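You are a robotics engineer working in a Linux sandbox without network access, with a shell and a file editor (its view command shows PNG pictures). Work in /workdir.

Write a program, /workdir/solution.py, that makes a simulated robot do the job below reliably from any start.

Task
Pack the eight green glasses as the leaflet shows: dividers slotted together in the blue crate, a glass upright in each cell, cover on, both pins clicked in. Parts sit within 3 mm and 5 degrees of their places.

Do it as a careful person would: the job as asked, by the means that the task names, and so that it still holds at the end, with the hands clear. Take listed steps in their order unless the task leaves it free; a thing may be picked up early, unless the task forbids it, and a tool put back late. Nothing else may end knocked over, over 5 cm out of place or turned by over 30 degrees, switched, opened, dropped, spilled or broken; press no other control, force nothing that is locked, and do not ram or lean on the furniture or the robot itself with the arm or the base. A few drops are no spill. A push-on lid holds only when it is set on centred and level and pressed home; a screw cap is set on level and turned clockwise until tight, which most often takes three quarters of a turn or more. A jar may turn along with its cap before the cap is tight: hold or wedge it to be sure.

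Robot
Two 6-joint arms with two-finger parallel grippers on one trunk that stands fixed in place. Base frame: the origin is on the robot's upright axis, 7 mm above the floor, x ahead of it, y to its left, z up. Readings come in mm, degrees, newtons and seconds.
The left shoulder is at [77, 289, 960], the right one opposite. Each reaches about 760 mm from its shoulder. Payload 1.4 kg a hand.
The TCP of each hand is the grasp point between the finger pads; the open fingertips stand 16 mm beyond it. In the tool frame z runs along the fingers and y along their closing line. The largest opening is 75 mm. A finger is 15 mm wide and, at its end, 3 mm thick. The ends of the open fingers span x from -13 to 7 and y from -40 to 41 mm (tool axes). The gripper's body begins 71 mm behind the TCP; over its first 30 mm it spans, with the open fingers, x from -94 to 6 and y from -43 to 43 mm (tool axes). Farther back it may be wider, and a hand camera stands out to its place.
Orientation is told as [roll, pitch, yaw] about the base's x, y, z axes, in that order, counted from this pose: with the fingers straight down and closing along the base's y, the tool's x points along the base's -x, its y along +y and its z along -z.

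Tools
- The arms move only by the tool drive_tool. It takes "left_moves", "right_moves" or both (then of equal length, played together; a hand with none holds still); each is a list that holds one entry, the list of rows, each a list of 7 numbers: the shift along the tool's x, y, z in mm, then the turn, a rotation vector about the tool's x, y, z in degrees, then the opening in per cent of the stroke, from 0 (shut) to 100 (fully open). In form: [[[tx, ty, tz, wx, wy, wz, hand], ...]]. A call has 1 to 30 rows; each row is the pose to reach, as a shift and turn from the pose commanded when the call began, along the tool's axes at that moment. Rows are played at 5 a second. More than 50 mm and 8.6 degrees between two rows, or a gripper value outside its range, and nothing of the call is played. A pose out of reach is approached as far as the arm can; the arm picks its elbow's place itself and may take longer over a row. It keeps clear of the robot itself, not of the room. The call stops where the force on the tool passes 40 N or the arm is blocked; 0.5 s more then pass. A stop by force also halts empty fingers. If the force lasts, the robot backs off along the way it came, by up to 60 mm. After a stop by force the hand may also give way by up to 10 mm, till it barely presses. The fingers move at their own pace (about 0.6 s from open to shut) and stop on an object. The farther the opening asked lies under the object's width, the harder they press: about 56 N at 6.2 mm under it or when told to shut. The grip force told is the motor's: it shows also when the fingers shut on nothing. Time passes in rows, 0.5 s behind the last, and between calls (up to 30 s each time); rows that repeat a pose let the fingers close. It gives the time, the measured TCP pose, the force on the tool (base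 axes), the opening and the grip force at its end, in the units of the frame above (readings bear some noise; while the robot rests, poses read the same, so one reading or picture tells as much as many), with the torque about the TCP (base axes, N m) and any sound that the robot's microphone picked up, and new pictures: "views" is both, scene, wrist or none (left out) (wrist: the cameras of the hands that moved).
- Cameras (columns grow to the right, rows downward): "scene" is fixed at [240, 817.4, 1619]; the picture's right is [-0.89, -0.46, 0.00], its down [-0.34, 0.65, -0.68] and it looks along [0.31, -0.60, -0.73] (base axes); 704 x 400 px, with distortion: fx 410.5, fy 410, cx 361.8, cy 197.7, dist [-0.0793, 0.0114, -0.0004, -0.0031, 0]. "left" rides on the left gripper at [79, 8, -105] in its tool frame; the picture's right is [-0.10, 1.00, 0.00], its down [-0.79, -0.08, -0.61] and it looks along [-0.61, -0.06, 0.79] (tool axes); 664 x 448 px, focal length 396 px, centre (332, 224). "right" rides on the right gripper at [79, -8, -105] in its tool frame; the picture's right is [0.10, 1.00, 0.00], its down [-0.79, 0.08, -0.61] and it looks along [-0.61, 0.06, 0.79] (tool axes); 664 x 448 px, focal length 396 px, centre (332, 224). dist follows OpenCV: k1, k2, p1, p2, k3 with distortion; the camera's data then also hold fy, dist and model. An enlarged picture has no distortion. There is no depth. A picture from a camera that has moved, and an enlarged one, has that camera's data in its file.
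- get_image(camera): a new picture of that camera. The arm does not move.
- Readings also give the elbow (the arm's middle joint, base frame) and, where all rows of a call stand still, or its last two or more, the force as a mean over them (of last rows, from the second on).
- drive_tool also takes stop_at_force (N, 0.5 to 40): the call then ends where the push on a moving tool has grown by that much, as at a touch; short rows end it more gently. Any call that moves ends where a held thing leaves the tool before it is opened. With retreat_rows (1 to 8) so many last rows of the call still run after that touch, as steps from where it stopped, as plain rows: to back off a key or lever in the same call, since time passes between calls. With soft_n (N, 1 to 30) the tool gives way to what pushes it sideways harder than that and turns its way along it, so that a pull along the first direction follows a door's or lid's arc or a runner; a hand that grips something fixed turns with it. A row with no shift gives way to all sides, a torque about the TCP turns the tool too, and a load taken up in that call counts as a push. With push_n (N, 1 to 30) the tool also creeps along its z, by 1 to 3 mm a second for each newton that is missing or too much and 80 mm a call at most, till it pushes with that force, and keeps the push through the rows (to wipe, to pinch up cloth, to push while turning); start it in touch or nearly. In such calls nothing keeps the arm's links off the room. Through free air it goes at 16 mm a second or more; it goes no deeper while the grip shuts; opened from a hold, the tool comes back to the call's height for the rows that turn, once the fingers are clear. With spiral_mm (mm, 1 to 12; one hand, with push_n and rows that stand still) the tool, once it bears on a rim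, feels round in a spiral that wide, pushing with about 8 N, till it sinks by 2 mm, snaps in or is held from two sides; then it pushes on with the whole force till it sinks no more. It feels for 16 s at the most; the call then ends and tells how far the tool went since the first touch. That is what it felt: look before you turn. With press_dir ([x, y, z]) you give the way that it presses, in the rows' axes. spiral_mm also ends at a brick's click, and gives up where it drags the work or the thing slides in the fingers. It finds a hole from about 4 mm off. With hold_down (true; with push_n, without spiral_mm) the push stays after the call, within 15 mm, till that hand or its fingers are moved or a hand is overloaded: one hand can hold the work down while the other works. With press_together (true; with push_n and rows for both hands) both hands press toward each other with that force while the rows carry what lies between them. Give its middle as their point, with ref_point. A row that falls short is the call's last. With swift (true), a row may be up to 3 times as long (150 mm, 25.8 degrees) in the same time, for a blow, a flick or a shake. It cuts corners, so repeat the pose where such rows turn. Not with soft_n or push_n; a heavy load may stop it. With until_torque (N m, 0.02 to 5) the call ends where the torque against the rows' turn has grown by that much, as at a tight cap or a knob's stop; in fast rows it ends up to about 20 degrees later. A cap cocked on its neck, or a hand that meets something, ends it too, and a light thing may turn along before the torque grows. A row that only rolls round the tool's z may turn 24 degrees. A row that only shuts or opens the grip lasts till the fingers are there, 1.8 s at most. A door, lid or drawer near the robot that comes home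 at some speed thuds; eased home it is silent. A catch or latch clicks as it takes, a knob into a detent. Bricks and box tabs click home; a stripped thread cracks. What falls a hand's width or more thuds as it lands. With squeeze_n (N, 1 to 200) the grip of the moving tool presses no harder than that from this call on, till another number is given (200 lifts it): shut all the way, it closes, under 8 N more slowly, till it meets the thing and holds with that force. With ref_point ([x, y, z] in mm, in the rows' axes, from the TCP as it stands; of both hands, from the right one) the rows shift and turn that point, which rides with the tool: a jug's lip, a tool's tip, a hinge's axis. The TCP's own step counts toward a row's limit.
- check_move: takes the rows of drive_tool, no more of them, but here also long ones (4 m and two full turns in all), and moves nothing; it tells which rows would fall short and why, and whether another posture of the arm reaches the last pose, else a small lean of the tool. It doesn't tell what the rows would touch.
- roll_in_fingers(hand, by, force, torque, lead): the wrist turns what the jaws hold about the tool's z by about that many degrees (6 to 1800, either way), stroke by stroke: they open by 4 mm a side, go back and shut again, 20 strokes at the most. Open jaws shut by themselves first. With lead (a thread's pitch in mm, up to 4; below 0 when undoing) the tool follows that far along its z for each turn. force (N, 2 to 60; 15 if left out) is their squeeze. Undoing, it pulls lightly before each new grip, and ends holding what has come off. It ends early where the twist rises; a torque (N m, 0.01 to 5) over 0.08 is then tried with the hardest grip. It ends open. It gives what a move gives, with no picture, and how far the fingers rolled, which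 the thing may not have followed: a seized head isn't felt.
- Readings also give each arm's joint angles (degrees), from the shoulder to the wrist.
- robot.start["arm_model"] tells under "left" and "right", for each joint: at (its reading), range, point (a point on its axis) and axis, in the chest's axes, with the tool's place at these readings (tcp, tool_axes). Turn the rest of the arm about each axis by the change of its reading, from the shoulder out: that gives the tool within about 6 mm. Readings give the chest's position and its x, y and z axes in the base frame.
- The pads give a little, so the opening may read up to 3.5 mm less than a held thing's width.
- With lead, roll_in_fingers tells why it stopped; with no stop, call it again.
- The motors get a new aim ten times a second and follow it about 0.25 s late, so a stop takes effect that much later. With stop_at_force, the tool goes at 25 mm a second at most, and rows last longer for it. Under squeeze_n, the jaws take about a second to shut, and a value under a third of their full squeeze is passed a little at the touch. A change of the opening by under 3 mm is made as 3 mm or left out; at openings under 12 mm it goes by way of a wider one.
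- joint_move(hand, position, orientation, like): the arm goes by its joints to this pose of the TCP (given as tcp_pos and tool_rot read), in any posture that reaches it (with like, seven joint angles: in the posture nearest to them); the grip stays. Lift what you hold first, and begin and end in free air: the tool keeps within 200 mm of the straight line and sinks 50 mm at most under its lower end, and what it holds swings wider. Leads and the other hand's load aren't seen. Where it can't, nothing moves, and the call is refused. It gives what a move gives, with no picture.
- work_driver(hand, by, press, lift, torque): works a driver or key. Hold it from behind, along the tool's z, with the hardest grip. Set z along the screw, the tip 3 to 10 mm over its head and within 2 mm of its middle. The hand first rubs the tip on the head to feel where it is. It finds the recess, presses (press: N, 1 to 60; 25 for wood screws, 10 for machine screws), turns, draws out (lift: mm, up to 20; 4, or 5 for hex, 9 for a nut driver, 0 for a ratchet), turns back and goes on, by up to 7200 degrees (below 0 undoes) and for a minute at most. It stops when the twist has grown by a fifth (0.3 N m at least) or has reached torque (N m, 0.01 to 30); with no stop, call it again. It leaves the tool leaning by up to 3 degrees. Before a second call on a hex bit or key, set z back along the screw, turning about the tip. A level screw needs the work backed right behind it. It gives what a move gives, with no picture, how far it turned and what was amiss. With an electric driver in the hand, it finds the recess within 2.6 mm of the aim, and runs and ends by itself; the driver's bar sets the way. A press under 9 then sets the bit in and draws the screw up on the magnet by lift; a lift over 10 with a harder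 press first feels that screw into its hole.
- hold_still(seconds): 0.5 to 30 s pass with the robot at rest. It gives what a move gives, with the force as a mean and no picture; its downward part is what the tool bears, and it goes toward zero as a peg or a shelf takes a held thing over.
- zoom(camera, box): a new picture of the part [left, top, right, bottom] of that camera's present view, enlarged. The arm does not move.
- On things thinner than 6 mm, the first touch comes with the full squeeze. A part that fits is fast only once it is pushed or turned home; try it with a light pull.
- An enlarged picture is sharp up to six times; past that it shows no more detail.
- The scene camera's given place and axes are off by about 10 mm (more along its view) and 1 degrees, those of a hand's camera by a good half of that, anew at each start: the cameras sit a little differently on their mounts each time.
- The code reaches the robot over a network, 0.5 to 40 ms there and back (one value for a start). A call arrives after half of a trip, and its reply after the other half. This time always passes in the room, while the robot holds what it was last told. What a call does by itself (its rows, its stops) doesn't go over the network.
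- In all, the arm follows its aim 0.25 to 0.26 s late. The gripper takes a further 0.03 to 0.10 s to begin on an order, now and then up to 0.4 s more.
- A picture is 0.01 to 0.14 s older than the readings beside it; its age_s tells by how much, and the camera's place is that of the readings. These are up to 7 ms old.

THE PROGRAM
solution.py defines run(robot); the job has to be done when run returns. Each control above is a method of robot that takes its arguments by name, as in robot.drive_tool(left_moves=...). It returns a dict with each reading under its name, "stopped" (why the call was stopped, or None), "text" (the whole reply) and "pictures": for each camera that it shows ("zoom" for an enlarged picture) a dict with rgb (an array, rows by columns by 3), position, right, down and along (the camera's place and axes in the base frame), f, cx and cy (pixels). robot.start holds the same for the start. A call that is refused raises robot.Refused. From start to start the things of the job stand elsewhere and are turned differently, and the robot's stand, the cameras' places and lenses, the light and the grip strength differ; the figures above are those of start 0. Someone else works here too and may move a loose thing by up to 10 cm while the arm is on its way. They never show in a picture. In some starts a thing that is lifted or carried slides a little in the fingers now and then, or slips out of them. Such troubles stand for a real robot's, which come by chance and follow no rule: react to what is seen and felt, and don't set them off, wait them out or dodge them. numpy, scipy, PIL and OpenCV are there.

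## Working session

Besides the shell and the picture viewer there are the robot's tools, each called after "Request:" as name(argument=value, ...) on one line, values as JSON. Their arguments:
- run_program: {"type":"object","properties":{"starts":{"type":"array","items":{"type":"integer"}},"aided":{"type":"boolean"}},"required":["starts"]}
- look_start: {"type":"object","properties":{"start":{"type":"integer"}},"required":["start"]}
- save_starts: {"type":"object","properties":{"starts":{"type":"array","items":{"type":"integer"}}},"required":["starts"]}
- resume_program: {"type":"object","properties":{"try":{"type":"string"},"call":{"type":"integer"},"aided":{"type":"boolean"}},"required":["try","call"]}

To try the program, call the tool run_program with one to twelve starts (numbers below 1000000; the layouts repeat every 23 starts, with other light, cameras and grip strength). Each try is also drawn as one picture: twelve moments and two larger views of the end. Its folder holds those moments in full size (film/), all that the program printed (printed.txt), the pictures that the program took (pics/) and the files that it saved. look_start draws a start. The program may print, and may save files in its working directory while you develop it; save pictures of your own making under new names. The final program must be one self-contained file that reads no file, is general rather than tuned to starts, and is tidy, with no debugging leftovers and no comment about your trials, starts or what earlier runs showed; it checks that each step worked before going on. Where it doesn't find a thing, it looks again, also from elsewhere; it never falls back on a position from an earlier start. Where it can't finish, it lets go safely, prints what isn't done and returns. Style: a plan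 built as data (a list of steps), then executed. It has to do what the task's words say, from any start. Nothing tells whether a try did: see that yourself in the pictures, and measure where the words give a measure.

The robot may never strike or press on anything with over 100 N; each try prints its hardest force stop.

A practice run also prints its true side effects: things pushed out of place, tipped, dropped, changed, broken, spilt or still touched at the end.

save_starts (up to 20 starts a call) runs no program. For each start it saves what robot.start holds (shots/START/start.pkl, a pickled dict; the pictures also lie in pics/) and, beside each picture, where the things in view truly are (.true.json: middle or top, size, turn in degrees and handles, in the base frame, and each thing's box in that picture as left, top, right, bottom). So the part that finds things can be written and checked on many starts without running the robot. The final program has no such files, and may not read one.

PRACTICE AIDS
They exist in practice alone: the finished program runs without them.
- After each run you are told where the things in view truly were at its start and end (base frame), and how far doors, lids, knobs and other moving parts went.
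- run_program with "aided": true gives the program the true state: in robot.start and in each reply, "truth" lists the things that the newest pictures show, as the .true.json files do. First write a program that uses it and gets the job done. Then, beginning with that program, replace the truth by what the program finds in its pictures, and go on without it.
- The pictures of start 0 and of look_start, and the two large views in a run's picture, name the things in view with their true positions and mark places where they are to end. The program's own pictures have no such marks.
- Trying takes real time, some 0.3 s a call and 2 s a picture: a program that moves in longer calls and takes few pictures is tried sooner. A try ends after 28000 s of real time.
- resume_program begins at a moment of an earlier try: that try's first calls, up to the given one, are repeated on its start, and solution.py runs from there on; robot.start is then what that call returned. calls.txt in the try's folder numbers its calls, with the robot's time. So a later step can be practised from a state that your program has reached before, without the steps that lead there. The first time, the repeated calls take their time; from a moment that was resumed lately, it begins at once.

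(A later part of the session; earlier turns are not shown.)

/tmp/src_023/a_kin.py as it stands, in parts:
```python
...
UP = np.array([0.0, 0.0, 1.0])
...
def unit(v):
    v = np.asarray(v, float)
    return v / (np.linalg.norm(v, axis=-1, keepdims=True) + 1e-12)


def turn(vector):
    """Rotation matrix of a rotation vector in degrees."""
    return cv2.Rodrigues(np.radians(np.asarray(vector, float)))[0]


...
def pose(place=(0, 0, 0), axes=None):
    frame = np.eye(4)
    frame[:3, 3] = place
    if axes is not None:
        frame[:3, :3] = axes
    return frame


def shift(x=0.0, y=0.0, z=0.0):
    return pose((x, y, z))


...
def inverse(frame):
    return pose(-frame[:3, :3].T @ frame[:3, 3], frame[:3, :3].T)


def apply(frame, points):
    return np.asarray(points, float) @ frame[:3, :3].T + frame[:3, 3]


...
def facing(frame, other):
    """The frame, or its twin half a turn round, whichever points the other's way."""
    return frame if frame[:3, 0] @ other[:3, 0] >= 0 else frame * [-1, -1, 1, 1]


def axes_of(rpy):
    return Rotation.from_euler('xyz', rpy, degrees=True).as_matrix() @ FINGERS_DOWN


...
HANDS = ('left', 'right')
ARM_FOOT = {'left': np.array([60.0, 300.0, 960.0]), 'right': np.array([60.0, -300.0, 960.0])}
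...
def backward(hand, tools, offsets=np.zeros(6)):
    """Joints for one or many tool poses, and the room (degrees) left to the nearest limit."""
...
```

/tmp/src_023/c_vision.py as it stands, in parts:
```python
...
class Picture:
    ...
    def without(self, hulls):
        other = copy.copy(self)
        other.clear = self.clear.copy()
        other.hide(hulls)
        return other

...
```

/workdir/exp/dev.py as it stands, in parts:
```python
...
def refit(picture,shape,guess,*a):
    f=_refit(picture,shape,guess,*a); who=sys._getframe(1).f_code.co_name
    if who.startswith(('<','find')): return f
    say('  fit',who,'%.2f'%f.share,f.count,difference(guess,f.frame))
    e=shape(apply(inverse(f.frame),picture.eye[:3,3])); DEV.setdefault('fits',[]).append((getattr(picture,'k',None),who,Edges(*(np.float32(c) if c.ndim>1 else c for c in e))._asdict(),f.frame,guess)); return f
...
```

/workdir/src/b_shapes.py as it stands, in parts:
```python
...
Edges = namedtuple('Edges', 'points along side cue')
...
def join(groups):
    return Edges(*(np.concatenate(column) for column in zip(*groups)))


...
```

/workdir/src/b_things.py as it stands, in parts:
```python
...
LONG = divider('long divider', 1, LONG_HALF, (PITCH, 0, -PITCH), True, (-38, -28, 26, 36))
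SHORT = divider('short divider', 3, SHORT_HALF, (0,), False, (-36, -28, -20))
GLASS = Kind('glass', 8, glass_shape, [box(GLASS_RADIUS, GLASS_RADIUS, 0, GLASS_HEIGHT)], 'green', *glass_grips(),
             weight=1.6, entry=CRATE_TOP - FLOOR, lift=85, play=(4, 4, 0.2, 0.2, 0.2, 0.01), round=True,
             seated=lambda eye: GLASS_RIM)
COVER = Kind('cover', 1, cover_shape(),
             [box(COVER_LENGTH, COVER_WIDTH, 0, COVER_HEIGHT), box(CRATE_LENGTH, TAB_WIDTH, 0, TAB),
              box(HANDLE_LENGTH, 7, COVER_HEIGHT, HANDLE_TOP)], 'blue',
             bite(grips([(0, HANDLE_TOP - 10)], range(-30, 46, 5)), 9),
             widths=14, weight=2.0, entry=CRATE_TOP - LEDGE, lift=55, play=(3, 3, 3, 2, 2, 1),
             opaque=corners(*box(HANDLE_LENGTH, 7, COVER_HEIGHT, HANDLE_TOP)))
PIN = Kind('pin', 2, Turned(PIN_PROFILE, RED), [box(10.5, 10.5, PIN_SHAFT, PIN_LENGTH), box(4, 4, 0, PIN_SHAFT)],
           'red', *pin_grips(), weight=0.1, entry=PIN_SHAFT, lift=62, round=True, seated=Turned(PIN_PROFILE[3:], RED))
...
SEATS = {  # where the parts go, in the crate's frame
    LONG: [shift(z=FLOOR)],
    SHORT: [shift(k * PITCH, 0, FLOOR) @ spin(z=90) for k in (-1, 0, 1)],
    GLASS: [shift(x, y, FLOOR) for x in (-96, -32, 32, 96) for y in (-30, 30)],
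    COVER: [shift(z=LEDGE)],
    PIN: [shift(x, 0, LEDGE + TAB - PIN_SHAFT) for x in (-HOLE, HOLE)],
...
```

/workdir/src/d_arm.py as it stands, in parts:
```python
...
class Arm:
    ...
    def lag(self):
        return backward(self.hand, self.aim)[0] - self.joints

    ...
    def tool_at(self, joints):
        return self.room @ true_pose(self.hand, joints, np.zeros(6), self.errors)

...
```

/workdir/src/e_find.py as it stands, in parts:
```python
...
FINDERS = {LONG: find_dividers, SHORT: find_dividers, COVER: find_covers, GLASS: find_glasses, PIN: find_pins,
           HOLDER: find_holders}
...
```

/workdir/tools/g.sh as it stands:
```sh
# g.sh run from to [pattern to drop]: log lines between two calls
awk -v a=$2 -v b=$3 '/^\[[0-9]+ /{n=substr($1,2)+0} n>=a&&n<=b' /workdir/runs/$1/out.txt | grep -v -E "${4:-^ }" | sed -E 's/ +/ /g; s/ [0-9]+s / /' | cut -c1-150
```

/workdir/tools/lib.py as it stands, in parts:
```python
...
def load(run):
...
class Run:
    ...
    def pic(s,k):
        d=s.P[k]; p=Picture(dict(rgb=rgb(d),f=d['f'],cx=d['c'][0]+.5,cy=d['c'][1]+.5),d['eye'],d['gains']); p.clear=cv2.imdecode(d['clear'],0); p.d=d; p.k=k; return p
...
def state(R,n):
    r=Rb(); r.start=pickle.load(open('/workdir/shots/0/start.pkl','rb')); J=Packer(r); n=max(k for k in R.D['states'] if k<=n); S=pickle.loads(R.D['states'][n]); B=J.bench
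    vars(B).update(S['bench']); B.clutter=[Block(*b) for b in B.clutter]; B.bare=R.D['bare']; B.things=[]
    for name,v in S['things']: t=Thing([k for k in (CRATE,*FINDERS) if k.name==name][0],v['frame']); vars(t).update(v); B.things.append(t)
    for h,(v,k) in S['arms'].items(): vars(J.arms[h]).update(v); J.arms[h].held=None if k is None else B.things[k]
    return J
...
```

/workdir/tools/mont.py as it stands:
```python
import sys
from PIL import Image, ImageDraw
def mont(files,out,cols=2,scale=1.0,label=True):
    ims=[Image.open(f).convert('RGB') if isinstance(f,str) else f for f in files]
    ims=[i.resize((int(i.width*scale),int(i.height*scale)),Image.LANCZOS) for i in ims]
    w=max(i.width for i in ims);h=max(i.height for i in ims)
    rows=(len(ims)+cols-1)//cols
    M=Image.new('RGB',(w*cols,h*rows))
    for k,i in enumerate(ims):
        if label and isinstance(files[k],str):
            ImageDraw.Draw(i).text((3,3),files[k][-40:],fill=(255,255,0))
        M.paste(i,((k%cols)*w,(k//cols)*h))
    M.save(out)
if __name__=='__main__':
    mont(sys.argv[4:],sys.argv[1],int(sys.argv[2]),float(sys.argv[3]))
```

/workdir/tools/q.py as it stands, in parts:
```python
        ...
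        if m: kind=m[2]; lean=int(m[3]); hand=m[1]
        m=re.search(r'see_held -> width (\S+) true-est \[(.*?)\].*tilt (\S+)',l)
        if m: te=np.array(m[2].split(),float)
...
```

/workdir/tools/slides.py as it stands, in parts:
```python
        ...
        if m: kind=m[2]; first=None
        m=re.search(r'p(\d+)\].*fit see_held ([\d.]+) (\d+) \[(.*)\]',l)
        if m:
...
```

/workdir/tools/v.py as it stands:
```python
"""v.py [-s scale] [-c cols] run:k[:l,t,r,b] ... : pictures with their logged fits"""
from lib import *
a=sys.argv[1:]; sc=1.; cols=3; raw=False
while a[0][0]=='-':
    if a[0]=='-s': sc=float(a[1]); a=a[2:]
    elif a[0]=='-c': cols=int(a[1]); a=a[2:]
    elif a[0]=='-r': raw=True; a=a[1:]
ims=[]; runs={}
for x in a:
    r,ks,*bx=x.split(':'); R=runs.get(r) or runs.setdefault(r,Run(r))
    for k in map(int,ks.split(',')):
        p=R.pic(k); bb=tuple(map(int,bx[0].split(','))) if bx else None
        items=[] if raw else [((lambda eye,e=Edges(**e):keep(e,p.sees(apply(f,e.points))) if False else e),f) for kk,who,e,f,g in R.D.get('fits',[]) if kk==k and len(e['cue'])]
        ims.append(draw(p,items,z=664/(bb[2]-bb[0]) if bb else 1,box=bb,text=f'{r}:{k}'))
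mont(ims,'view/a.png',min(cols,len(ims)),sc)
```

```bash
cd /workdir && cat > tools/fin.py <<'E'
"""fin.py NNN: true misses of the parts (mm sideways/height/tilt) as last seen"""
from lib import *
import re
NAMES={LONG:'long div',SHORT:'short div',GLASS:'dessert',COVER:'cover',PIN:'pin'}
for run in sorted(sum((glob.glob(f'/workdir/runs/{a}*') for a in sys.argv[1:]),[]),key=lambda d:int(re.findall(r'start(\d+)',d)[0])):
    P=pickle.load(open(run+'/dev.pkl','rb'))['pics']; out=[]; C=np.eye(4); res={}
    for d in P:
        T=d['truth'] or []; c=[t for t in T if 'blue glass' in t['name']]
        if not c: continue
        c=c[0]; C=facing(pose((*c['centre'][:2],c['foot_top_z'][0]),turn((0,0,c['yaw']))),C)
        for k,n in NAMES.items():
            for i,s in enumerate(SEATS[k]):
                for t in T:
                    v=apply(inverse(C),(*t['centre'][:2],t['foot_top_z'][0]))-s[:3,3] if n in t['name'] and 'holder' not in t['name'] and 'centre' in t else np.ones(3)*99
                    if np.linalg.norm(v)<20: res[k.name,i]=(np.hypot(*v[:2]),v[2],t['tilt'])
    for k in NAMES:
        r=[v for (n,i),v in res.items() if n==k.name]
        out.append(k.name[:2]+('' if len(r)==k.count else '(%d!)'%len(r))+' '+' '.join('%.1f/%d/%d'%tuple(v) for v in (r if k is PIN else [np.max(r,0)] if r else [])))
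    print(run.split('/')[-1],' | '.join(out))
E
python3 tools/fin.py 025 024 023_start7 020_start8 020_start9; python3 -c "
import pickle
P=pickle.load(open('/workdir/runs/025_start0/dev.pkl','rb'))['pics']
for t in P[-1]['truth']:
    if 'pin' in t['name'] or 'blue' in t['name']: print(t)
"
```

```text
025_start0 lo 1.0/0/0 | sh 1.0/0/0 | gl 2.5/0/0 | co 1.4/0/0 | pi 0.8/1/1 2.0/0/3
024_start1 lo 0.0/0/0 | sh 0.7/0/0 | gl 2.2/0/0 | co 0.0/0/0 | pi 1.1/1/0 0.5/0/0
025_start2 lo 0.0/0/0 | sh 0.6/0/0 | gl 2.6/0/0 | co 1.0/0/0 | pi 0.3/1/1 0.7/0/1
025_start3 lo 0.0/0/0 | sh 1.2/0/0 | gl 2.1/0/0 | co 0.0/0/0 | pi 2.0/0/0 0.2/0/2
025_start4 lo 0.0/0/0 | sh 1.0/0/0 | gl 3.1/0/0 | co 0.0/0/0 | pi 0.4/0/1 1.8/0/3
025_start5 lo 0.0/0/0 | sh 1.0/0/0 | gl 2.2/0/0 | co 1.0/0/0 | pi 0.7/0/0 1.1/0/2
025_start6 lo 0.0/0/0 | sh 1.5/0/0 | gl 2.9/0/0 | co 1.0/0/0 | pi 1.2/1/0 1.2/0/0
024_start6 lo 1.4/15/9 | sh(0!)  | gl(0!)  | co(0!)  | pi(0!) 
023_start7 lo 0.0/0/0 | sh 0.7/0/0 | gl 2.9/0/0 | co 1.0/0/0 | pi 1.2/1/1 0.6/0/2
020_start8 lo 0.0/0/0 | sh 1.3/0/0 | gl 3.7/0/0 | co 1.0/0/0 | pi 0.9/2/1 1.5/0/1
020_start9 lo 0.0/0/0 | sh 1.0/0/0 | gl 2.9/0/0 | co 1.4/0/0 | pi 1.4/0/1 0.6/0/2
025_start10 lo 0.0/0/0 | sh 0.4/0/0 | gl 2.6/0/0 | co 0.0/0/0 | pi 1.0/1/1 1.3/0/1
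025_start11 lo 0.0/0/0 | sh 0.8/0/0 | gl(7!) 2.3/0/0 | co(0!)  | pi(0!) 
024_start15 lo 1.0/0/0 | sh 0.3/0/0 | gl 2.8/0/0 | co 0.0/0/0 | pi 0.9/0/1 0.1/0/2
{'name': 'blue glass crate', 'centre': [436.0, 37.0, 756.0], 'size': [331.0, 135.0, 46.0], 'yaw': 93.0, 'tilt': 0, 'foot_top_z': [733.0, 779.0]}
{'name': 'red locking pin', 'centre': [442.0, -115.0, 779.0], 'size': [21.0, 21.0, 42.0], 'yaw': -104.0, 'tilt': 3, 'foot_top_z': [757.0, 801.0]}
{'name': 'red locking pin', 'centre': [428.0, 190.0, 779.0], 'size': [21.0, 21.0, 42.0], 'yaw': 167.0, 'tilt': 1, 'foot_top_z': [758.0, 800.0]}
```

```bash
cd /workdir && grep -n -E "TAKE|REGRIP" runs/025_start10/out.txt | head -5;  bash tools/g.sh 025_start10 160 360 "fit see_crate|take ->" | cut -c1-110 | sed 's/see_held -> width//; s/fit see_held//' | head -64
```

```text
6:[84 154s p35] TAKE left long divider [399.8 377.7 767. ] tilt 0 lean 5 cost 0.8 grip 22
28:[117 197s p43] TAKE left short divider [390.4 462.  767.3] tilt 0 lean 5 cost 1.1 grip 7
47:[147 236s p50] TAKE left short divider [319.9 413.  767. ] tilt 0 lean 10 cost 2.1 grip 4
83:[208 294s p61] REGRIP
123:[272 365s p73] TAKE left short divider [470.5 427.9 766.8] tilt 0 lean 10 cost 1.2 grip 8
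[163 p55]  1.00 33 [-0. 0. -0. -0. -0.1 -0.1]
[163 p55]  2.2 true-est [-3.7 5.6 0.9] yaw -0.9 tilt 0/0.1
[166 p55] offer -> False (0, 0, 0) 40.8
[169 p56]  1.00 33 [ 0. 0. 0. -0. 0.3 -0. ]
[169 p56]  2.2 true-est [-2.9 4.5 1.1] yaw -1.1 tilt 0/0.3
[173 p56] offer -> False (0, 0, 0) 40.6
[176 p57]  1.00 33 [-0. -0. -0. -0. -0.2 0. ]
[176 p57]  2.2 true-est [-3. 4.3 1.5] yaw -1.1 tilt 0/0.3
[180 p57] offer -> False (-2.5, 0, 0) 40.4
[183 p58]  1.00 33 [0. 0. 0. 0. 0.2 0.1]
[183 p58]  2.2 true-est [ 0.9 -1.3 -1.6] yaw 0.1 tilt 0/0.3
[187 p59]  1.00 33 [-0. -0. -0. -0. -0.2 -0.1]
[187 p59]  2.2 true-est [-2.5 5.7 0.8] yaw -0.8 tilt 0/0.2
[192 p59] offer -> False (2.5, 0, 0) 40.6
[195 p60]  1.00 33 [ 0. 0. 0. 0. 0.2 -0. ]
[195 p60]  2.2 true-est [-2.9 5.4 1.3] yaw -0.9 tilt 0/0.2
[201 p60] offer -> False (0, 2, 0) 40.7
[204 p61]  1.00 33 [-0. 0. -0. 0. 0.1 -0. ]
[204 p61]  2.2 true-est [-4. 5.6 1.4] yaw -1.1 tilt 0/0.3
[207 p61] offer -> False (0, -2, 0) 40.6
[208 p61] REGRIP
[216 p62] fit see_thing 0.70 66 [-0.5 -0.5 -0.1 0.3 -0. -0.4]
[219 p63]  1.00 33 [-0.7 -0.1 -0.4 -0.5 -0.3 0. ]
[219 p63]  2.2 true-est [-3.1 2.8 1.3] yaw -0.9 tilt 0/0.6
[221 p64]  1.00 33 [-0. 0. -0. 0.1 -0. 0. ]
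[221 p64]  2.2 true-est [-0.5 0.9 -0.4] yaw -0.9 tilt 0/0.1
[225 p65]  1.00 33 [-0. 0. -0. 0.1 -0.1 -0.2]
[225 p65]  2.2 true-est [-2.3 4.7 1.6] yaw -1.1 tilt 0/0.1
[227 p65] offer -> False (0, 0, 0) 39.5
[230 p66]  1.00 33 [ 0. -0. -0. -0. 0. -0.]
[230 p66]  2.2 true-est [-1.4 5. 2. ] yaw -1.0 tilt 0/0.1
[233 p66] offer -> False (0, 0, 0) 39.9
[236 p67]  1.00 33 [0.1 0. 0. 0. 0.4 0. ]
[236 p67]  2.2 true-est [-2.4 4.3 2.1] yaw -0.9 tilt 0/0.3
[239 p67] offer -> False (-2.5, 0, 0) 39.9
[242 p68]  1.00 33 [-0.1 -0. -0.1 0. -0.3 0.1]
[242 p68]  2.2 true-est [-0.1 1.2 0.6] yaw -0.1 tilt 1/0.8
[246 p69]  1.00 33 [ 0.1 -0. -0. -0.1 0.2 0. ]
[246 p69]  2.2 true-est [-2.6 4.3 1.4] yaw -1.0 tilt 0/0.2
[251 p69] offer -> False (2.5, 0, 0) 37.7
[254 p70]  0.94 32 [ 0.3 -0.1 0.1 -0.2 1.4 0.4]
[254 p70]  2.2 true-est [-0.7 2.6 2.9] yaw -0.6 tilt 0/1.1
[257 p70] offer -> False (-5, 0, 0) 40.9
[260 p71]  1.00 33 [-0.4 0. -0.1 0.2 -1.4 -0.3]
[260 p71]  2.2 true-est [-2. 4.8 1.9] yaw -0.3 tilt 2/2.1
[265 p71] offer -> True (5, 0, 0) -2.3
[270 p72] fit seat_seen 1.00 36 [-0. 0. -0. -0. -0.1 -0. ]
[270 p72] insert -> TRUE [array([ 1.1, -0.4, 0. , 0. ])]
[270 p72] CRATE_MOVE call 270 cpu 12 [('long ', 1), ('short', 3), ('cover', 1), ('glass', 8), ('pin', 2), ('pi
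[270 p72] crate_move -> None
[270 p72] CARRY short divider 1 call 270 cpu 13
[272 p73] TAKE left short divider [470.5 427.9 766.8] tilt 0 lean 10 cost 1.2 grip 8
[274 p74] fit see_thing 0.80 105 [ 0.6 0.6 -0.1 -0.1 -0.1 -0.1]
[278 p75] fit see_thing 0.83 109 [ 0.1 -0.8 -0.1 0.1 0. -0.1]
[281 p76]  1.00 29 [-0.8 -0.1 -0.4 -0.4 -0.5 -0.1]
[281 p76]  2.2 true-est [-3.1 1.9 -0.2] yaw -0.4 tilt 0/0.8
[283 p77]  1.00 29 [-0.1 0. -0. 0.1 0.1 0.2]
[283 p77]  2.2 true-est [-0.7 3.6 1.7] yaw -0.9 tilt 1/0.3
[287 p78]  1.00 29 [-0. -0. -0.1 -0.1 0.1 -0.1]
[287 p78]  2.2 true-est [0.8 0.5 1.3] yaw -0.1 tilt 0/0.1
[293 p78] offer -> True (0, 0, 0) -0.4
[298 p79] fit seat_seen 1.00 36 [ 0. -0. 0.2 -0. -0.1 -0. ]
[298 p79] insert -> TRUE [array([-0.1, 0.4, 0. , 0. ])]
[298 p79] LOCATE_CRATE left
```

```bash
cd /workdir && bash tools/g.sh 025_start10 155 190 "see_held" | cut -c1-110 | head -14; python3 tools/v.py -c 2 10:58,59
```

```text
[157 p53] take -> width 2.2 lag [ 0. -0.4 -0.1 0. -0. -0.1]
[159 p54] fit see_crate 0.98 345 [-0.3 0.7 -0.4 0.5 0.1 -0.1]
[163 p55] fit see_crate 0.14 40 [-0.2 0.6 0.8 -0.1 -0. -0.2]
[166 p55] offer -> False (0, 0, 0) 40.8
[169 p56] fit see_crate 0.07 21 [-0.2 -0.4 0. 0. -0.1 -0.1]
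[173 p56] offer -> False (0, 0, 0) 40.6
[176 p57] fit see_crate 0.09 25 [-0.1 0.3 0.1 0. -0. 0.1]
[180 p57] offer -> False (-2.5, 0, 0) 40.4
[183 p58] fit see_crate 0.98 338 [-0.7 1.7 0.1 0.1 -0. -0.1]
[187 p59] fit see_crate 0.16 45 [-0.2 0.9 0.5 -0.1 -0.1 -0.2]
```

View /workdir/view/a.png

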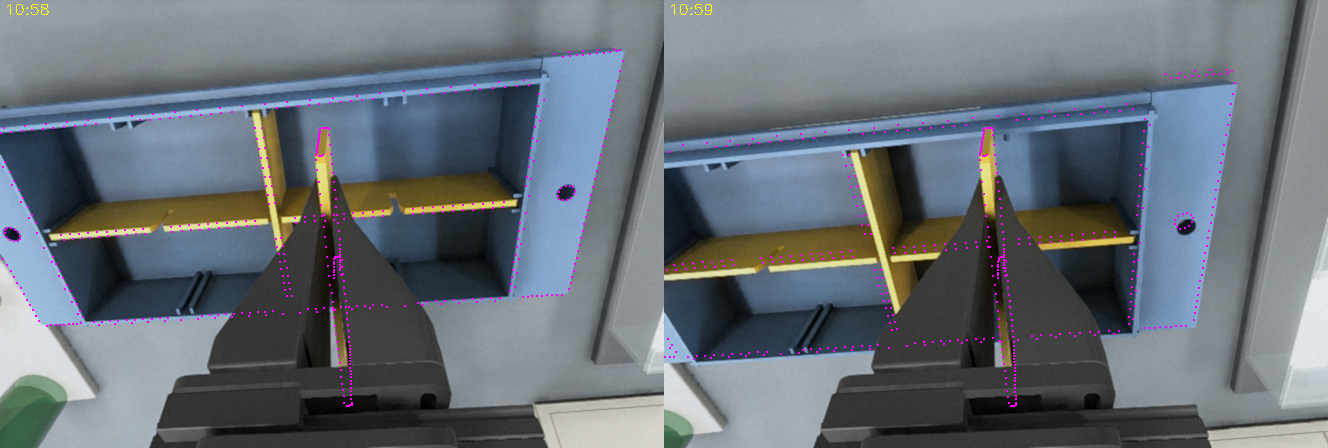

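```bash
cd /workdir && cat > tools/q.py <<'E'
from lib import *
rows=[]
for run in sorted(sum((glob.glob(f'/workdir/runs/{a}*') for a in sys.argv[1:]),[])):
    R=Run(run); calls=R.D['calls']; J=state(R,200); Q={h:[] for h in HANDS}; last={}
    for name,kw,r in calls:
        last={**last,**r}
        for h in HANDS: Q[h].append(backward(h,pose(last[h+'_tcp_pos'],axes_of(last[h+'_tool_rot'])))[0] if h+'_tcp_pos' in last else np.zeros(6))
    Q={h:np.array(q) for h,q in Q.items()}
    for k,who,e,f,g in R.D['fits']:
        if who!='see_crate' or k is None or k>230: continue
        d=R.P[k]; c=[t for t in d['truth'] if 'blue glass' in t['name']]
        if not c or d['held']=='cover': continue
        p=R.pic(k); E=Edges(**{a:np.float64(b) if b.ndim>1 else b for a,b in e.items()})
        if d['held']: p=p.without([apply(d['tool']@d['hold'],[x for x in FINDERS if x.name==d['held']][0].opaque)])
        F=refit(p,lambda eye:E,f,3,(3,3,3,.6,.6,1),[shift(x,y) for x in(-4,0,4) for y in(-4,0,4)],.15)
        if F.share<.65: continue
        a=J.arms[d['hand']]; q=Q[a.hand][d['n']-1]; 
        C=a.tool_at(q)@inverse(d['tool'])@F.frame   # crate by the model without play
        T=facing(pose((*c[0]['centre'][:2],c[0]['foot_top_z'][0]),turn((0,0,c[0]['yaw']))),C)
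        tcp=a.tool_at(q)[:3,3]; true=apply(T@inverse(C),tcp); rad=(tcp-ARM_FOOT[a.hand])*[1,1,0]; tan=unit(np.cross(UP,rad)); rr=np.linalg.norm(rad)
        rows.append(dict(run=run[-12:],k=k,hand=a.hand,key=(run,a.hand,tuple(c[0]['centre']),c[0]['yaw']),e=np.degrees((true-tcp)@tan/rr),er=(true-tcp)@unit(rad),used=np.degrees((d['tool'][:3,3]-tcp)@tan/rr),hist=Q[a.hand][:d['n'],0],held=d['held'],z=tcp[2]-C[2,3],q=q,play=a.errors[14]))
pickle.dump(rows,open('/tmp/rows.pkl','wb'))
E
python3 tools/q.py 025; cat > tools/q2.py <<'E'
from lib import *
rows=pickle.load(open('/tmp/rows.pkl','rb'))
for r in rows:
    if r['run'].endswith('10') and 40<r['k']<80:
        d=np.diff(r['hist']); d=d[abs(d)>.03]
        print(r['k'],'z %.0f e %.2f used %.2f'%(r['z'],r['e'],r['used']),d[-4:],r['q'].round())
E
python3 tools/q2.py
```

```text
41 z 139 e -1.07 used -0.10 [ 0.06 -0.08  0.05  0.27] [-37.  57.  45.  82.   1. -37.]
42 z 220 e -1.26 used -0.02 [-0.08  0.05  0.27 16.97] [-20.  26.  83.  68.  27. -16.]
47 z 106 e -0.96 used 0.02 [  0.29  -0.08  -0.34 -62.44] [-37.  52.  60.  69.   1. -34.]
48 z 88 e -0.87 used 0.06 [-62.44  -0.16  -0.06  -0.11] [-38.  54.  62.  66.   1. -35.]
49 z 114 e -0.30 used -0.04 [ 0.14  0.07  0.09 26.36] [-11.  65.  55.  77.  50. -45.]
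54 z 106 e -0.39 used -0.02 [ -0.06   0.16  -0.25 -52.69] [-32.  62.  44.  87.  10. -29.]
55 z 87 e -1.23 used -0.08 [ -0.25 -52.69   3.03   0.38] [-29.  58.  57.  79.   9. -25.]
56 z 87 e -1.22 used 0.01 [-0.16  0.22 -0.08  0.12] [-29.  58.  58.  78.   9. -25.]
57 z 85 e -1.30 used -0.02 [-0.18  0.03 -0.06  0.25] [-29.  57.  59.  78.   9. -25.]
58 z 104 e -0.24 used 0.02 [ 0.19 -0.22  0.07 -2.9 ] [-32.  63.  43.  87.  10. -28.]
59 z 87 e -1.13 used -0.03 [-2.9   2.57  0.41 -0.26] [-29.  58.  58.  79.   9. -26.]
60 z 88 e -1.04 used 0.04 [ 0.1  -0.24  0.04 -0.09] [-29.  57.  58.  78.   9. -25.]
61 z 90 e -1.20 used 0.03 [-0.28  0.18 -0.15 -0.03] [-29.  57.  59.  78.   9. -26.]
64 z 107 e -0.46 used 0.02 [  0.12   0.11  -0.49 -54.61] [-32.  62.  44.  87.  10. -29.]
65 z 89 e -1.34 used -0.13 [ -0.49 -54.61   3.09   0.17] [-29.  58.  58.  79.   9. -26.]
66 z 87 e -1.27 used -0.15 [ 0.12 -0.24 -0.06  0.21] [-29.  57.  59.  78.   9. -26.]
67 z 89 e -1.33 used -0.13 [ 0.11 -0.15 -0.03  0.17] [-29.  58.  57.  79.   9. -25.]
68 z 105 e -0.50 used 0.10 [ 0.15 -0.14  0.12 -2.89] [-32.  61.  47.  85.   9. -29.]
69 z 88 e -1.32 used -0.07 [-2.89  2.89  0.18  0.21] [-29.  58.  58.  78.   9. -26.]
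70 z 88 e -1.01 used 0.06 [-0.23  0.11  0.09 -0.24] [-29.  57.  59.  78.   9. -25.]
71 z 91 e -1.36 used -0.09 [-0.38 -0.08 -0.16  0.46] [-29.  56.  61.  76.   9. -26.]
72 z 117 e -0.69 used -0.10 [-0.18  0.26 -0.08 24.74] [ -4.  63.  58.  83.  48. -35.]
77 z 109 e -1.01 used -0.00 [  0.18   0.03  -0.39 -58.82] [-42.  54.  56.  68.  -3. -39.]
78 z 87 e -0.89 used 0.04 [-58.82  -2.46   0.19  -0.11] [-44.  64.  42.  72.  -3. -41.]
79 z 157 e -0.13 used -0.14 [-0.24  0.05 -0.07 28.72] [-16.  64.  47.  81.  51. -52.]
```

```bash
cd /workdir && cat > tools/q2.py <<'E'
from lib import *
rows=pickle.load(open('/tmp/rows.pkl','rb'))
def back(h,g):
    b=0
    for d in np.diff(h[-40:]): b=min(max(b-d,-g),g)
    return b
def dem(rs,v):
    v=np.array(v,float)
    for k in {r['key'] for r in rs}:
        m=np.array([r['key']==k for r in rs]); v[m]-=v[m].mean(0)
    return v
for run,hand in sorted({(r['run'],r['hand']) for r in rows}):
    rs=[r for r in rows if (r['run'],r['hand'])==(run,hand) and r['z']<135]; e=dem(rs,[r['e'] for r in rs]); u=dem(rs,[r['used'] for r in rs])
    out=[]
    for g in (.1,.2,.3,.4,.5,.7):
        b=dem(rs,[back(r['hist'],g) for r in rs]); out.append('%.2f(%.2f)'%((e-b).std(),e@b/(b@b)))
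    print(run[-7:],hand[0],len(rs),'raw %.2f now %.2f'%(e.std(),(e-u).std()),'play %.2f'%rs[0]['play'],*out)
E
python3 tools/q2.py
```

```text
start10 l 38 raw 0.27 now 0.25 play -0.34 0.24(1.57) 0.23(0.90) 0.24(0.62) 0.29(0.45) 0.36(0.35) 0.53(0.25)
start10 r 28 raw 0.13 now 0.14 play -0.39 0.11(1.04) 0.14(0.43) 0.21(0.21) 0.29(0.11) 0.38(0.07) 0.55(0.04)
start11 l 18 raw 0.16 now 0.12 play -0.48 0.08(1.67) 0.06(0.86) 0.13(0.57) 0.22(0.41) 0.31(0.32) 0.50(0.22)
start11 r 14 raw 0.09 now 0.15 play -0.81 0.08(0.79) 0.07(0.63) 0.12(0.39) 0.20(0.25) 0.29(0.18) 0.47(0.11)
_start0 l 67 raw 0.12 now 0.09 play -0.46 0.08(1.15) 0.08(0.71) 0.12(0.51) 0.16(0.40) 0.21(0.32) 0.32(0.22)
_start0 r 15 raw 0.09 now 0.08 play -0.47 0.06(0.97) 0.09(0.50) 0.17(0.22) 0.26(0.12) 0.35(0.08) 0.54(0.04)
_start2 l 22 raw 0.20 now 0.14 play -0.69 0.13(1.89) 0.11(1.00) 0.15(0.67) 0.21(0.48) 0.27(0.39) 0.41(0.27)
_start2 r 28 raw 0.13 now 0.11 play -0.65 0.12(0.81) 0.12(0.58) 0.18(0.34) 0.26(0.22) 0.36(0.16) 0.55(0.10)
_start3 l 25 raw 0.12 now 0.11 play -0.26 0.08(1.05) 0.11(0.57) 0.17(0.38) 0.24(0.29) 0.31(0.23) 0.48(0.16)
_start3 r 18 raw 0.10 now 0.11 play -0.37 0.07(1.25) 0.10(0.50) 0.18(0.20) 0.27(0.12) 0.37(0.08) 0.56(0.05)
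_start4 l 29 raw 0.32 now 0.26 play -0.73 0.27(2.34) 0.23(1.45) 0.20(1.05) 0.21(0.77) 0.26(0.59) 0.42(0.40)
_start4 r 6 raw 0.10 now 0.09 play -0.45 0.08(0.76) 0.08(0.66) 0.08(0.66) 0.08(0.66) 0.08(0.66) 0.08(0.66)
_start5 l 11 raw 0.12 now 0.11 play -0.49 0.10(1.02) 0.11(0.60) 0.16(0.30) 0.21(0.20) 0.22(0.20) 0.28(0.18)
_start5 r 35 raw 0.12 now 0.09 play -0.57 0.09(1.12) 0.11(0.58) 0.17(0.34) 0.26(0.22) 0.35(0.15) 0.54(0.09)
_start6 l 29 raw 0.11 now 0.11 play -0.58 0.08(1.03) 0.11(0.50) 0.19(0.29) 0.28(0.20) 0.37(0.15) 0.56(0.10)
_start6 r 19 raw 0.12 now 0.12 play -0.85 0.09(0.91) 0.12(0.47) 0.17(0.31) 0.25(0.18) 0.34(0.12) 0.49(0.04)
```

```bash
cd /workdir && sed -i "s/hist=Q\[a.hand\]\[:d\['n'\],0\]/hist=Q[a.hand][:d['n']],dq=a.joints_for(T@inverse(C)@a.tool_at(q))-q,count=F.count/; s/(3,3,3,.6,.6,1)/(6,6,6,2,2,2)/" tools/q.py && python3 tools/q.py 025 && cat > tools/q2.py <<'E'
from lib import *
rows=pickle.load(open('/tmp/rows.pkl','rb'))
def back(h,g):
    b=0*h[0]
    for d in np.diff(h[-40:],axis=0): b=np.clip(b-d,-g,g)
    return b
def dem(rs,v):
    v=np.array(v,float)
    for k in {r['key'] for r in rs}:
        m=np.array([r['key']==k for r in rs]); v[m]-=v[m].mean(0)
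    return v
for r in rows:
    if r['run'].endswith('10') and 53<r['k']<66: print(r['k'],r['dq'],back(r['hist'],.3))
for run,hand in sorted({(r['run'],r['hand']) for r in rows}):
    rs=[r for r in rows if (r['run'],r['hand'])==(run,hand) and r['count']>120]; e=dem(rs,[r['dq'] for r in rs])
    b=dem(rs,[back(r['hist'],.25)/.25 for r in rs]); k=(e*b).sum(0)/(b*b).sum(0)
    print(run[-7:],hand[0],len(rs),e.std(0),'gap',k,'left',(e-k*b).std(0))
E
python3 tools/q2.py
```

```text
54 [-0.29 -1.29  3.09 -1.79 -0.01 -0.62] [ 0.3 -0.3  0.3 -0.3 -0.3  0.3]
55 [-1.03 -2.03  3.92 -2.06  0.05 -0.87] [-0.3  -0.3  -0.3   0.3   0.04 -0.3 ]
56 [-0.99 -1.8   3.48 -1.88  0.14 -0.98] [-0.3   0.26 -0.3   0.08  0.06 -0.22]
57 [-1.08 -1.96  3.75 -2.04  0.08 -0.97] [-0.3   0.2  -0.3   0.3   0.17 -0.15]
58 [-0.17 -1.    2.54 -1.65 -0.03 -0.66] [ 0.3  -0.3   0.3  -0.3  -0.27  0.3 ]
59 [-0.9  -1.94  3.71 -2.05  0.13 -0.96] [-0.04 -0.3  -0.3   0.3   0.25 -0.3 ]
60 [-0.85 -1.82  3.55 -1.9   0.02 -0.97] [-0.02  0.3  -0.3   0.24  0.16 -0.09]
61 [-0.98 -1.95  3.67 -2.11  0.12 -0.99] [ 0.01  0.17  0.3  -0.3   0.18  0.03]
64 [-0.38 -1.2   2.86 -1.74 -0.06 -0.68] [ 0.3 -0.3  0.3 -0.3 -0.3  0.3]
65 [-1.13 -1.91  3.65 -1.97  0.09 -0.96] [-0.3  -0.3  -0.3   0.3   0.25 -0.29]
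start10 l 54 [0.28 0.57 1.   0.81 0.24 0.19] gap [ 0.08 -0.04 -0.    0.07  0.06  0.05] left [0.27 0.57 1.   0.8  0.24 0.18]
start10 r 39 [0.15 0.56 1.19 0.69 0.13 0.2 ] gap [-0.01  0.15  0.45  0.14  0.07  0.07] left [0.15 0.54 1.11 0.68 0.12 0.19]
start11 l 22 [0.25 0.39 0.78 0.47 0.16 0.23] gap [ 0.24 -0.11 -0.4  -0.24  0.02 -0.03] left [0.14 0.38 0.67 0.41 0.16 0.23]
start11 r 26 [0.19 0.24 0.59 0.35 0.15 0.15] gap [ 0.2  -0.1  -0.33 -0.11  0.05 -0.01] left [0.12 0.23 0.5  0.33 0.14 0.15]
_start0 l 96 [0.19 0.27 0.55 0.43 0.11 0.17] gap [ 0.18  0.04 -0.18  0.1   0.02  0.04] left [0.12 0.27 0.52 0.42 0.11 0.17]
_start0 r 23 [0.13 0.47 0.9  0.6  0.12 0.1 ] gap [ 0.13  0.14 -0.01  0.1   0.03 -0.01] left [0.09 0.46 0.9  0.59 0.12 0.1 ]
_start2 l 27 [0.32 0.33 0.63 0.45 0.12 0.29] gap [ 0.29 -0.1  -0.36  0.02  0.02 -0.13] left [0.24 0.32 0.53 0.44 0.12 0.27]
_start2 r 45 [0.2  0.37 0.62 0.53 0.24 0.18] gap [ 0.16 -0.01 -0.22 -0.19  0.13  0.02] left [0.14 0.37 0.59 0.5  0.21 0.18]
_start3 l 24 [0.15 0.47 0.76 0.59 0.14 0.16] gap [ 0.12 -0.03  0.34  0.24  0.02  0.07] left [0.1  0.47 0.68 0.55 0.14 0.14]
_start3 r 30 [0.2  0.32 0.56 0.37 0.2  0.11] gap [ 0.18 -0.11 -0.33 -0.19  0.14  0.08] left [0.12 0.3  0.47 0.31 0.16 0.1 ]
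_start4 l 47 [0.34 0.4  0.72 0.51 0.2  0.29] gap [ 0.27 -0.03 -0.2  -0.    0.01  0.02] left [0.23 0.4  0.7  0.51 0.2  0.29]
_start4 r 13 [0.13 0.18 0.41 0.28 0.19 0.09] gap [ 0.16 -0.03 -0.19  0.08  0.09  0.02] left [0.07 0.18 0.37 0.27 0.17 0.09]
_start5 l 18 [0.25 0.24 0.38 0.3  0.2  0.18] gap [ 0.21  0.16 -0.04  0.01 -0.03 -0.03] left [0.18 0.18 0.38 0.3  0.19 0.18]
_start5 r 45 [0.15 0.34 0.55 0.45 0.24 0.19] gap [ 0.14 -0.01 -0.26 -0.13  0.17  0.05] left [0.11 0.34 0.5  0.43 0.19 0.19]
_start6 l 42 [0.18 0.31 0.56 0.42 0.3  0.22] gap [ 0.06  0.02  0.09 -0.03  0.15  0.08] left [0.17 0.31 0.55 0.42 0.26 0.21]
_start6 r 32 [0.17 0.39 0.77 0.65 0.25 0.23] gap [-0.03  0.16  0.44  0.25 -0.02 -0.02] left [0.17 0.37 0.65 0.61 0.25 0.23]
```

```bash
cd /workdir && cat > tools/q2.py <<'E'
from lib import *
rows=pickle.load(open('/tmp/rows.pkl','rb'))
for run,hand in sorted({(r['run'],r['hand']) for r in rows}):
    rs=[r for r in rows if (r['run'],r['hand'])==(run,hand)]
    d=np.array([r['hist'][-1,0]-r['hist'][-3,0] for r in rs]); lag=np.array([r['used']/r['play'] for r in rs])*np.sign(d)
    print(run[-2:],hand[0],*['%.2f'%np.median(lag[(abs(d)>lo)&(abs(d)<hi)]) for lo,hi in((.1,1),(1,10),(10,200))],end=' | ')
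E
python3 tools/q2.py 2>/dev/null; echo; bash tools/g.sh 025_start3 95 150 "take ->" | cut -c1-110 | sed 's/see_held -> width//; s/fit see_held//' | head -16;  bash tools/g.sh 025_start2 225 262 "take ->" | cut -c1-110 | sed 's/see_held -> width//; s/fit see_held//' | head -20
```

```text
10 l 0.10 0.07 0.27 | 10 r 0.17 -0.00 0.22 | 11 l -0.11 0.20 0.13 | 11 r 0.07 0.15 0.17 | t0 l 0.14 0.16 0.11 | t0 r 0.01 nan 0.05 | t2 l 0.16 0.06 0.15 | t2 r 0.02 0.02 0.14 | t3 l -0.06 0.15 -0.03 | t3 r 0.14 0.07 0.14 | t4 l 0.01 0.30 0.18 | t4 r 0.10 nan 0.19 | t5 l -0.02 nan 0.05 | t5 r 0.07 0.01 0.14 | t6 l 0.04 0.11 0.13 | t6 r 0.09 0.08 0.10 | 
[95 p39]  0.88 37 [ 0.1 0. -0. -0.4 0.1 0.1]
[95 p39]  2.2 true-est [ 1.1 1. -1.1] yaw -0.3 tilt 1/0.6
[95 p39] fit see_crate 0.88 119 [-1.2 -0.4 -0. 0. 0.2 -0. ]
[99 p40]  0.86 36 [ 0. 0. -0. -0.1 0. 0. ]
[99 p40]  2.2 true-est [ 0. -0.1 -0.4] yaw 0.2 tilt 1/0.2
[99 p40] fit see_crate 0.91 120 [-0.2 0.5 -0.2 0. 0. -0.1]
[103 p40] offer -> False (0, 0, 0) 24.6
[106 p41]  0.83 34 [ 0.5 -0.1 0.5 0.3 -0.6 0. ]
[106 p41]  2.2 true-est [-3.3 1.2 -3.7] yaw -0.0 tilt 5/0.8
[106 p41] fit see_crate 0.83 108 [ 0.2 -0.6 -0.3 0.1 0. 0.2]
[109 p41] offer -> False (0, 0, 0) 36.1
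[112 p42]  0.85 35 [ 0.6 -0.1 0.5 0.4 -0.6 0. ]
[112 p42]  2.2 true-est [-0.7 -0.2 -4.6] yaw 0.3 tilt 4/0.2
[112 p42] fit see_crate 0.87 111 [ 0.3 1. 0.3 -0.1 -0.1 -0.3]
[121 p42] offer -> False (-2.5, 0, 0) 28.2
[124 p43]  0.88 37 [ 0.5 0.1 0.5 0.6 -0.6 -0.2]
[230 p72] offer -> False (0, 0, 0) 20.4
[233 p73]  0.89 31 [-0. -0. -0.1 -0. 0.2 0. ]
[233 p73]  2.3 true-est [-0.9 0.5 -1.6] yaw 0.0 tilt 4/0.4
[233 p73] fit see_crate 0.97 327 [ 0.7 -0.5 0.1 0.1 0.1 -0.1]
[237 p73] offer -> False (-2.5, 0, 0) 40.5
[240 p74]  0.89 31 [-0.1 0. -0.1 0.1 0.3 -0. ]
[240 p74]  2.3 true-est [ 0.4 0.1 -1.3] yaw -0.8 tilt 4/0.8
[240 p74] fit see_crate 0.97 347 [-0.2 0.5 0. -0. -0. 0.1]
[244 p75]  0.89 31 [-0. -0. -0.1 -0. 0.2 0. ]
[244 p75]  2.3 true-est [ 0.2 -0.1 -2. ] yaw -0.0 tilt 3/0.1
[244 p75] fit see_crate 0.97 332 [-0.3 0.6 0.4 0. -0.1 0.1]
[248 p75] offer -> False (2.5, 0, 0) 18.7
[251 p76]  0.89 31 [-0.1 -0. -0.1 -0.1 0.3 0. ]
[251 p76]  2.3 true-est [ 0.6 1.6 -1.7] yaw -0.0 tilt 3/0.4
[251 p76] fit see_crate 0.97 332 [-0.6 -1.5 -0.4 0. 0.1 -0.1]
[256 p76] offer -> True (0, 2, 0) 5.3
[261 p77] fit see_crate 0.94 427 [-0.1 -0.7 1. 0. -0. 0.2]
[261 p77] fit seat_seen 1.00 36 [-0. 0. -0.3 -0. -0.1 -0. ]
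[261 p77] insert -> TRUE [array([-0.2, 0.6, 0. , 0. ])]
[261 p77] LOCATE_CRATE left
```

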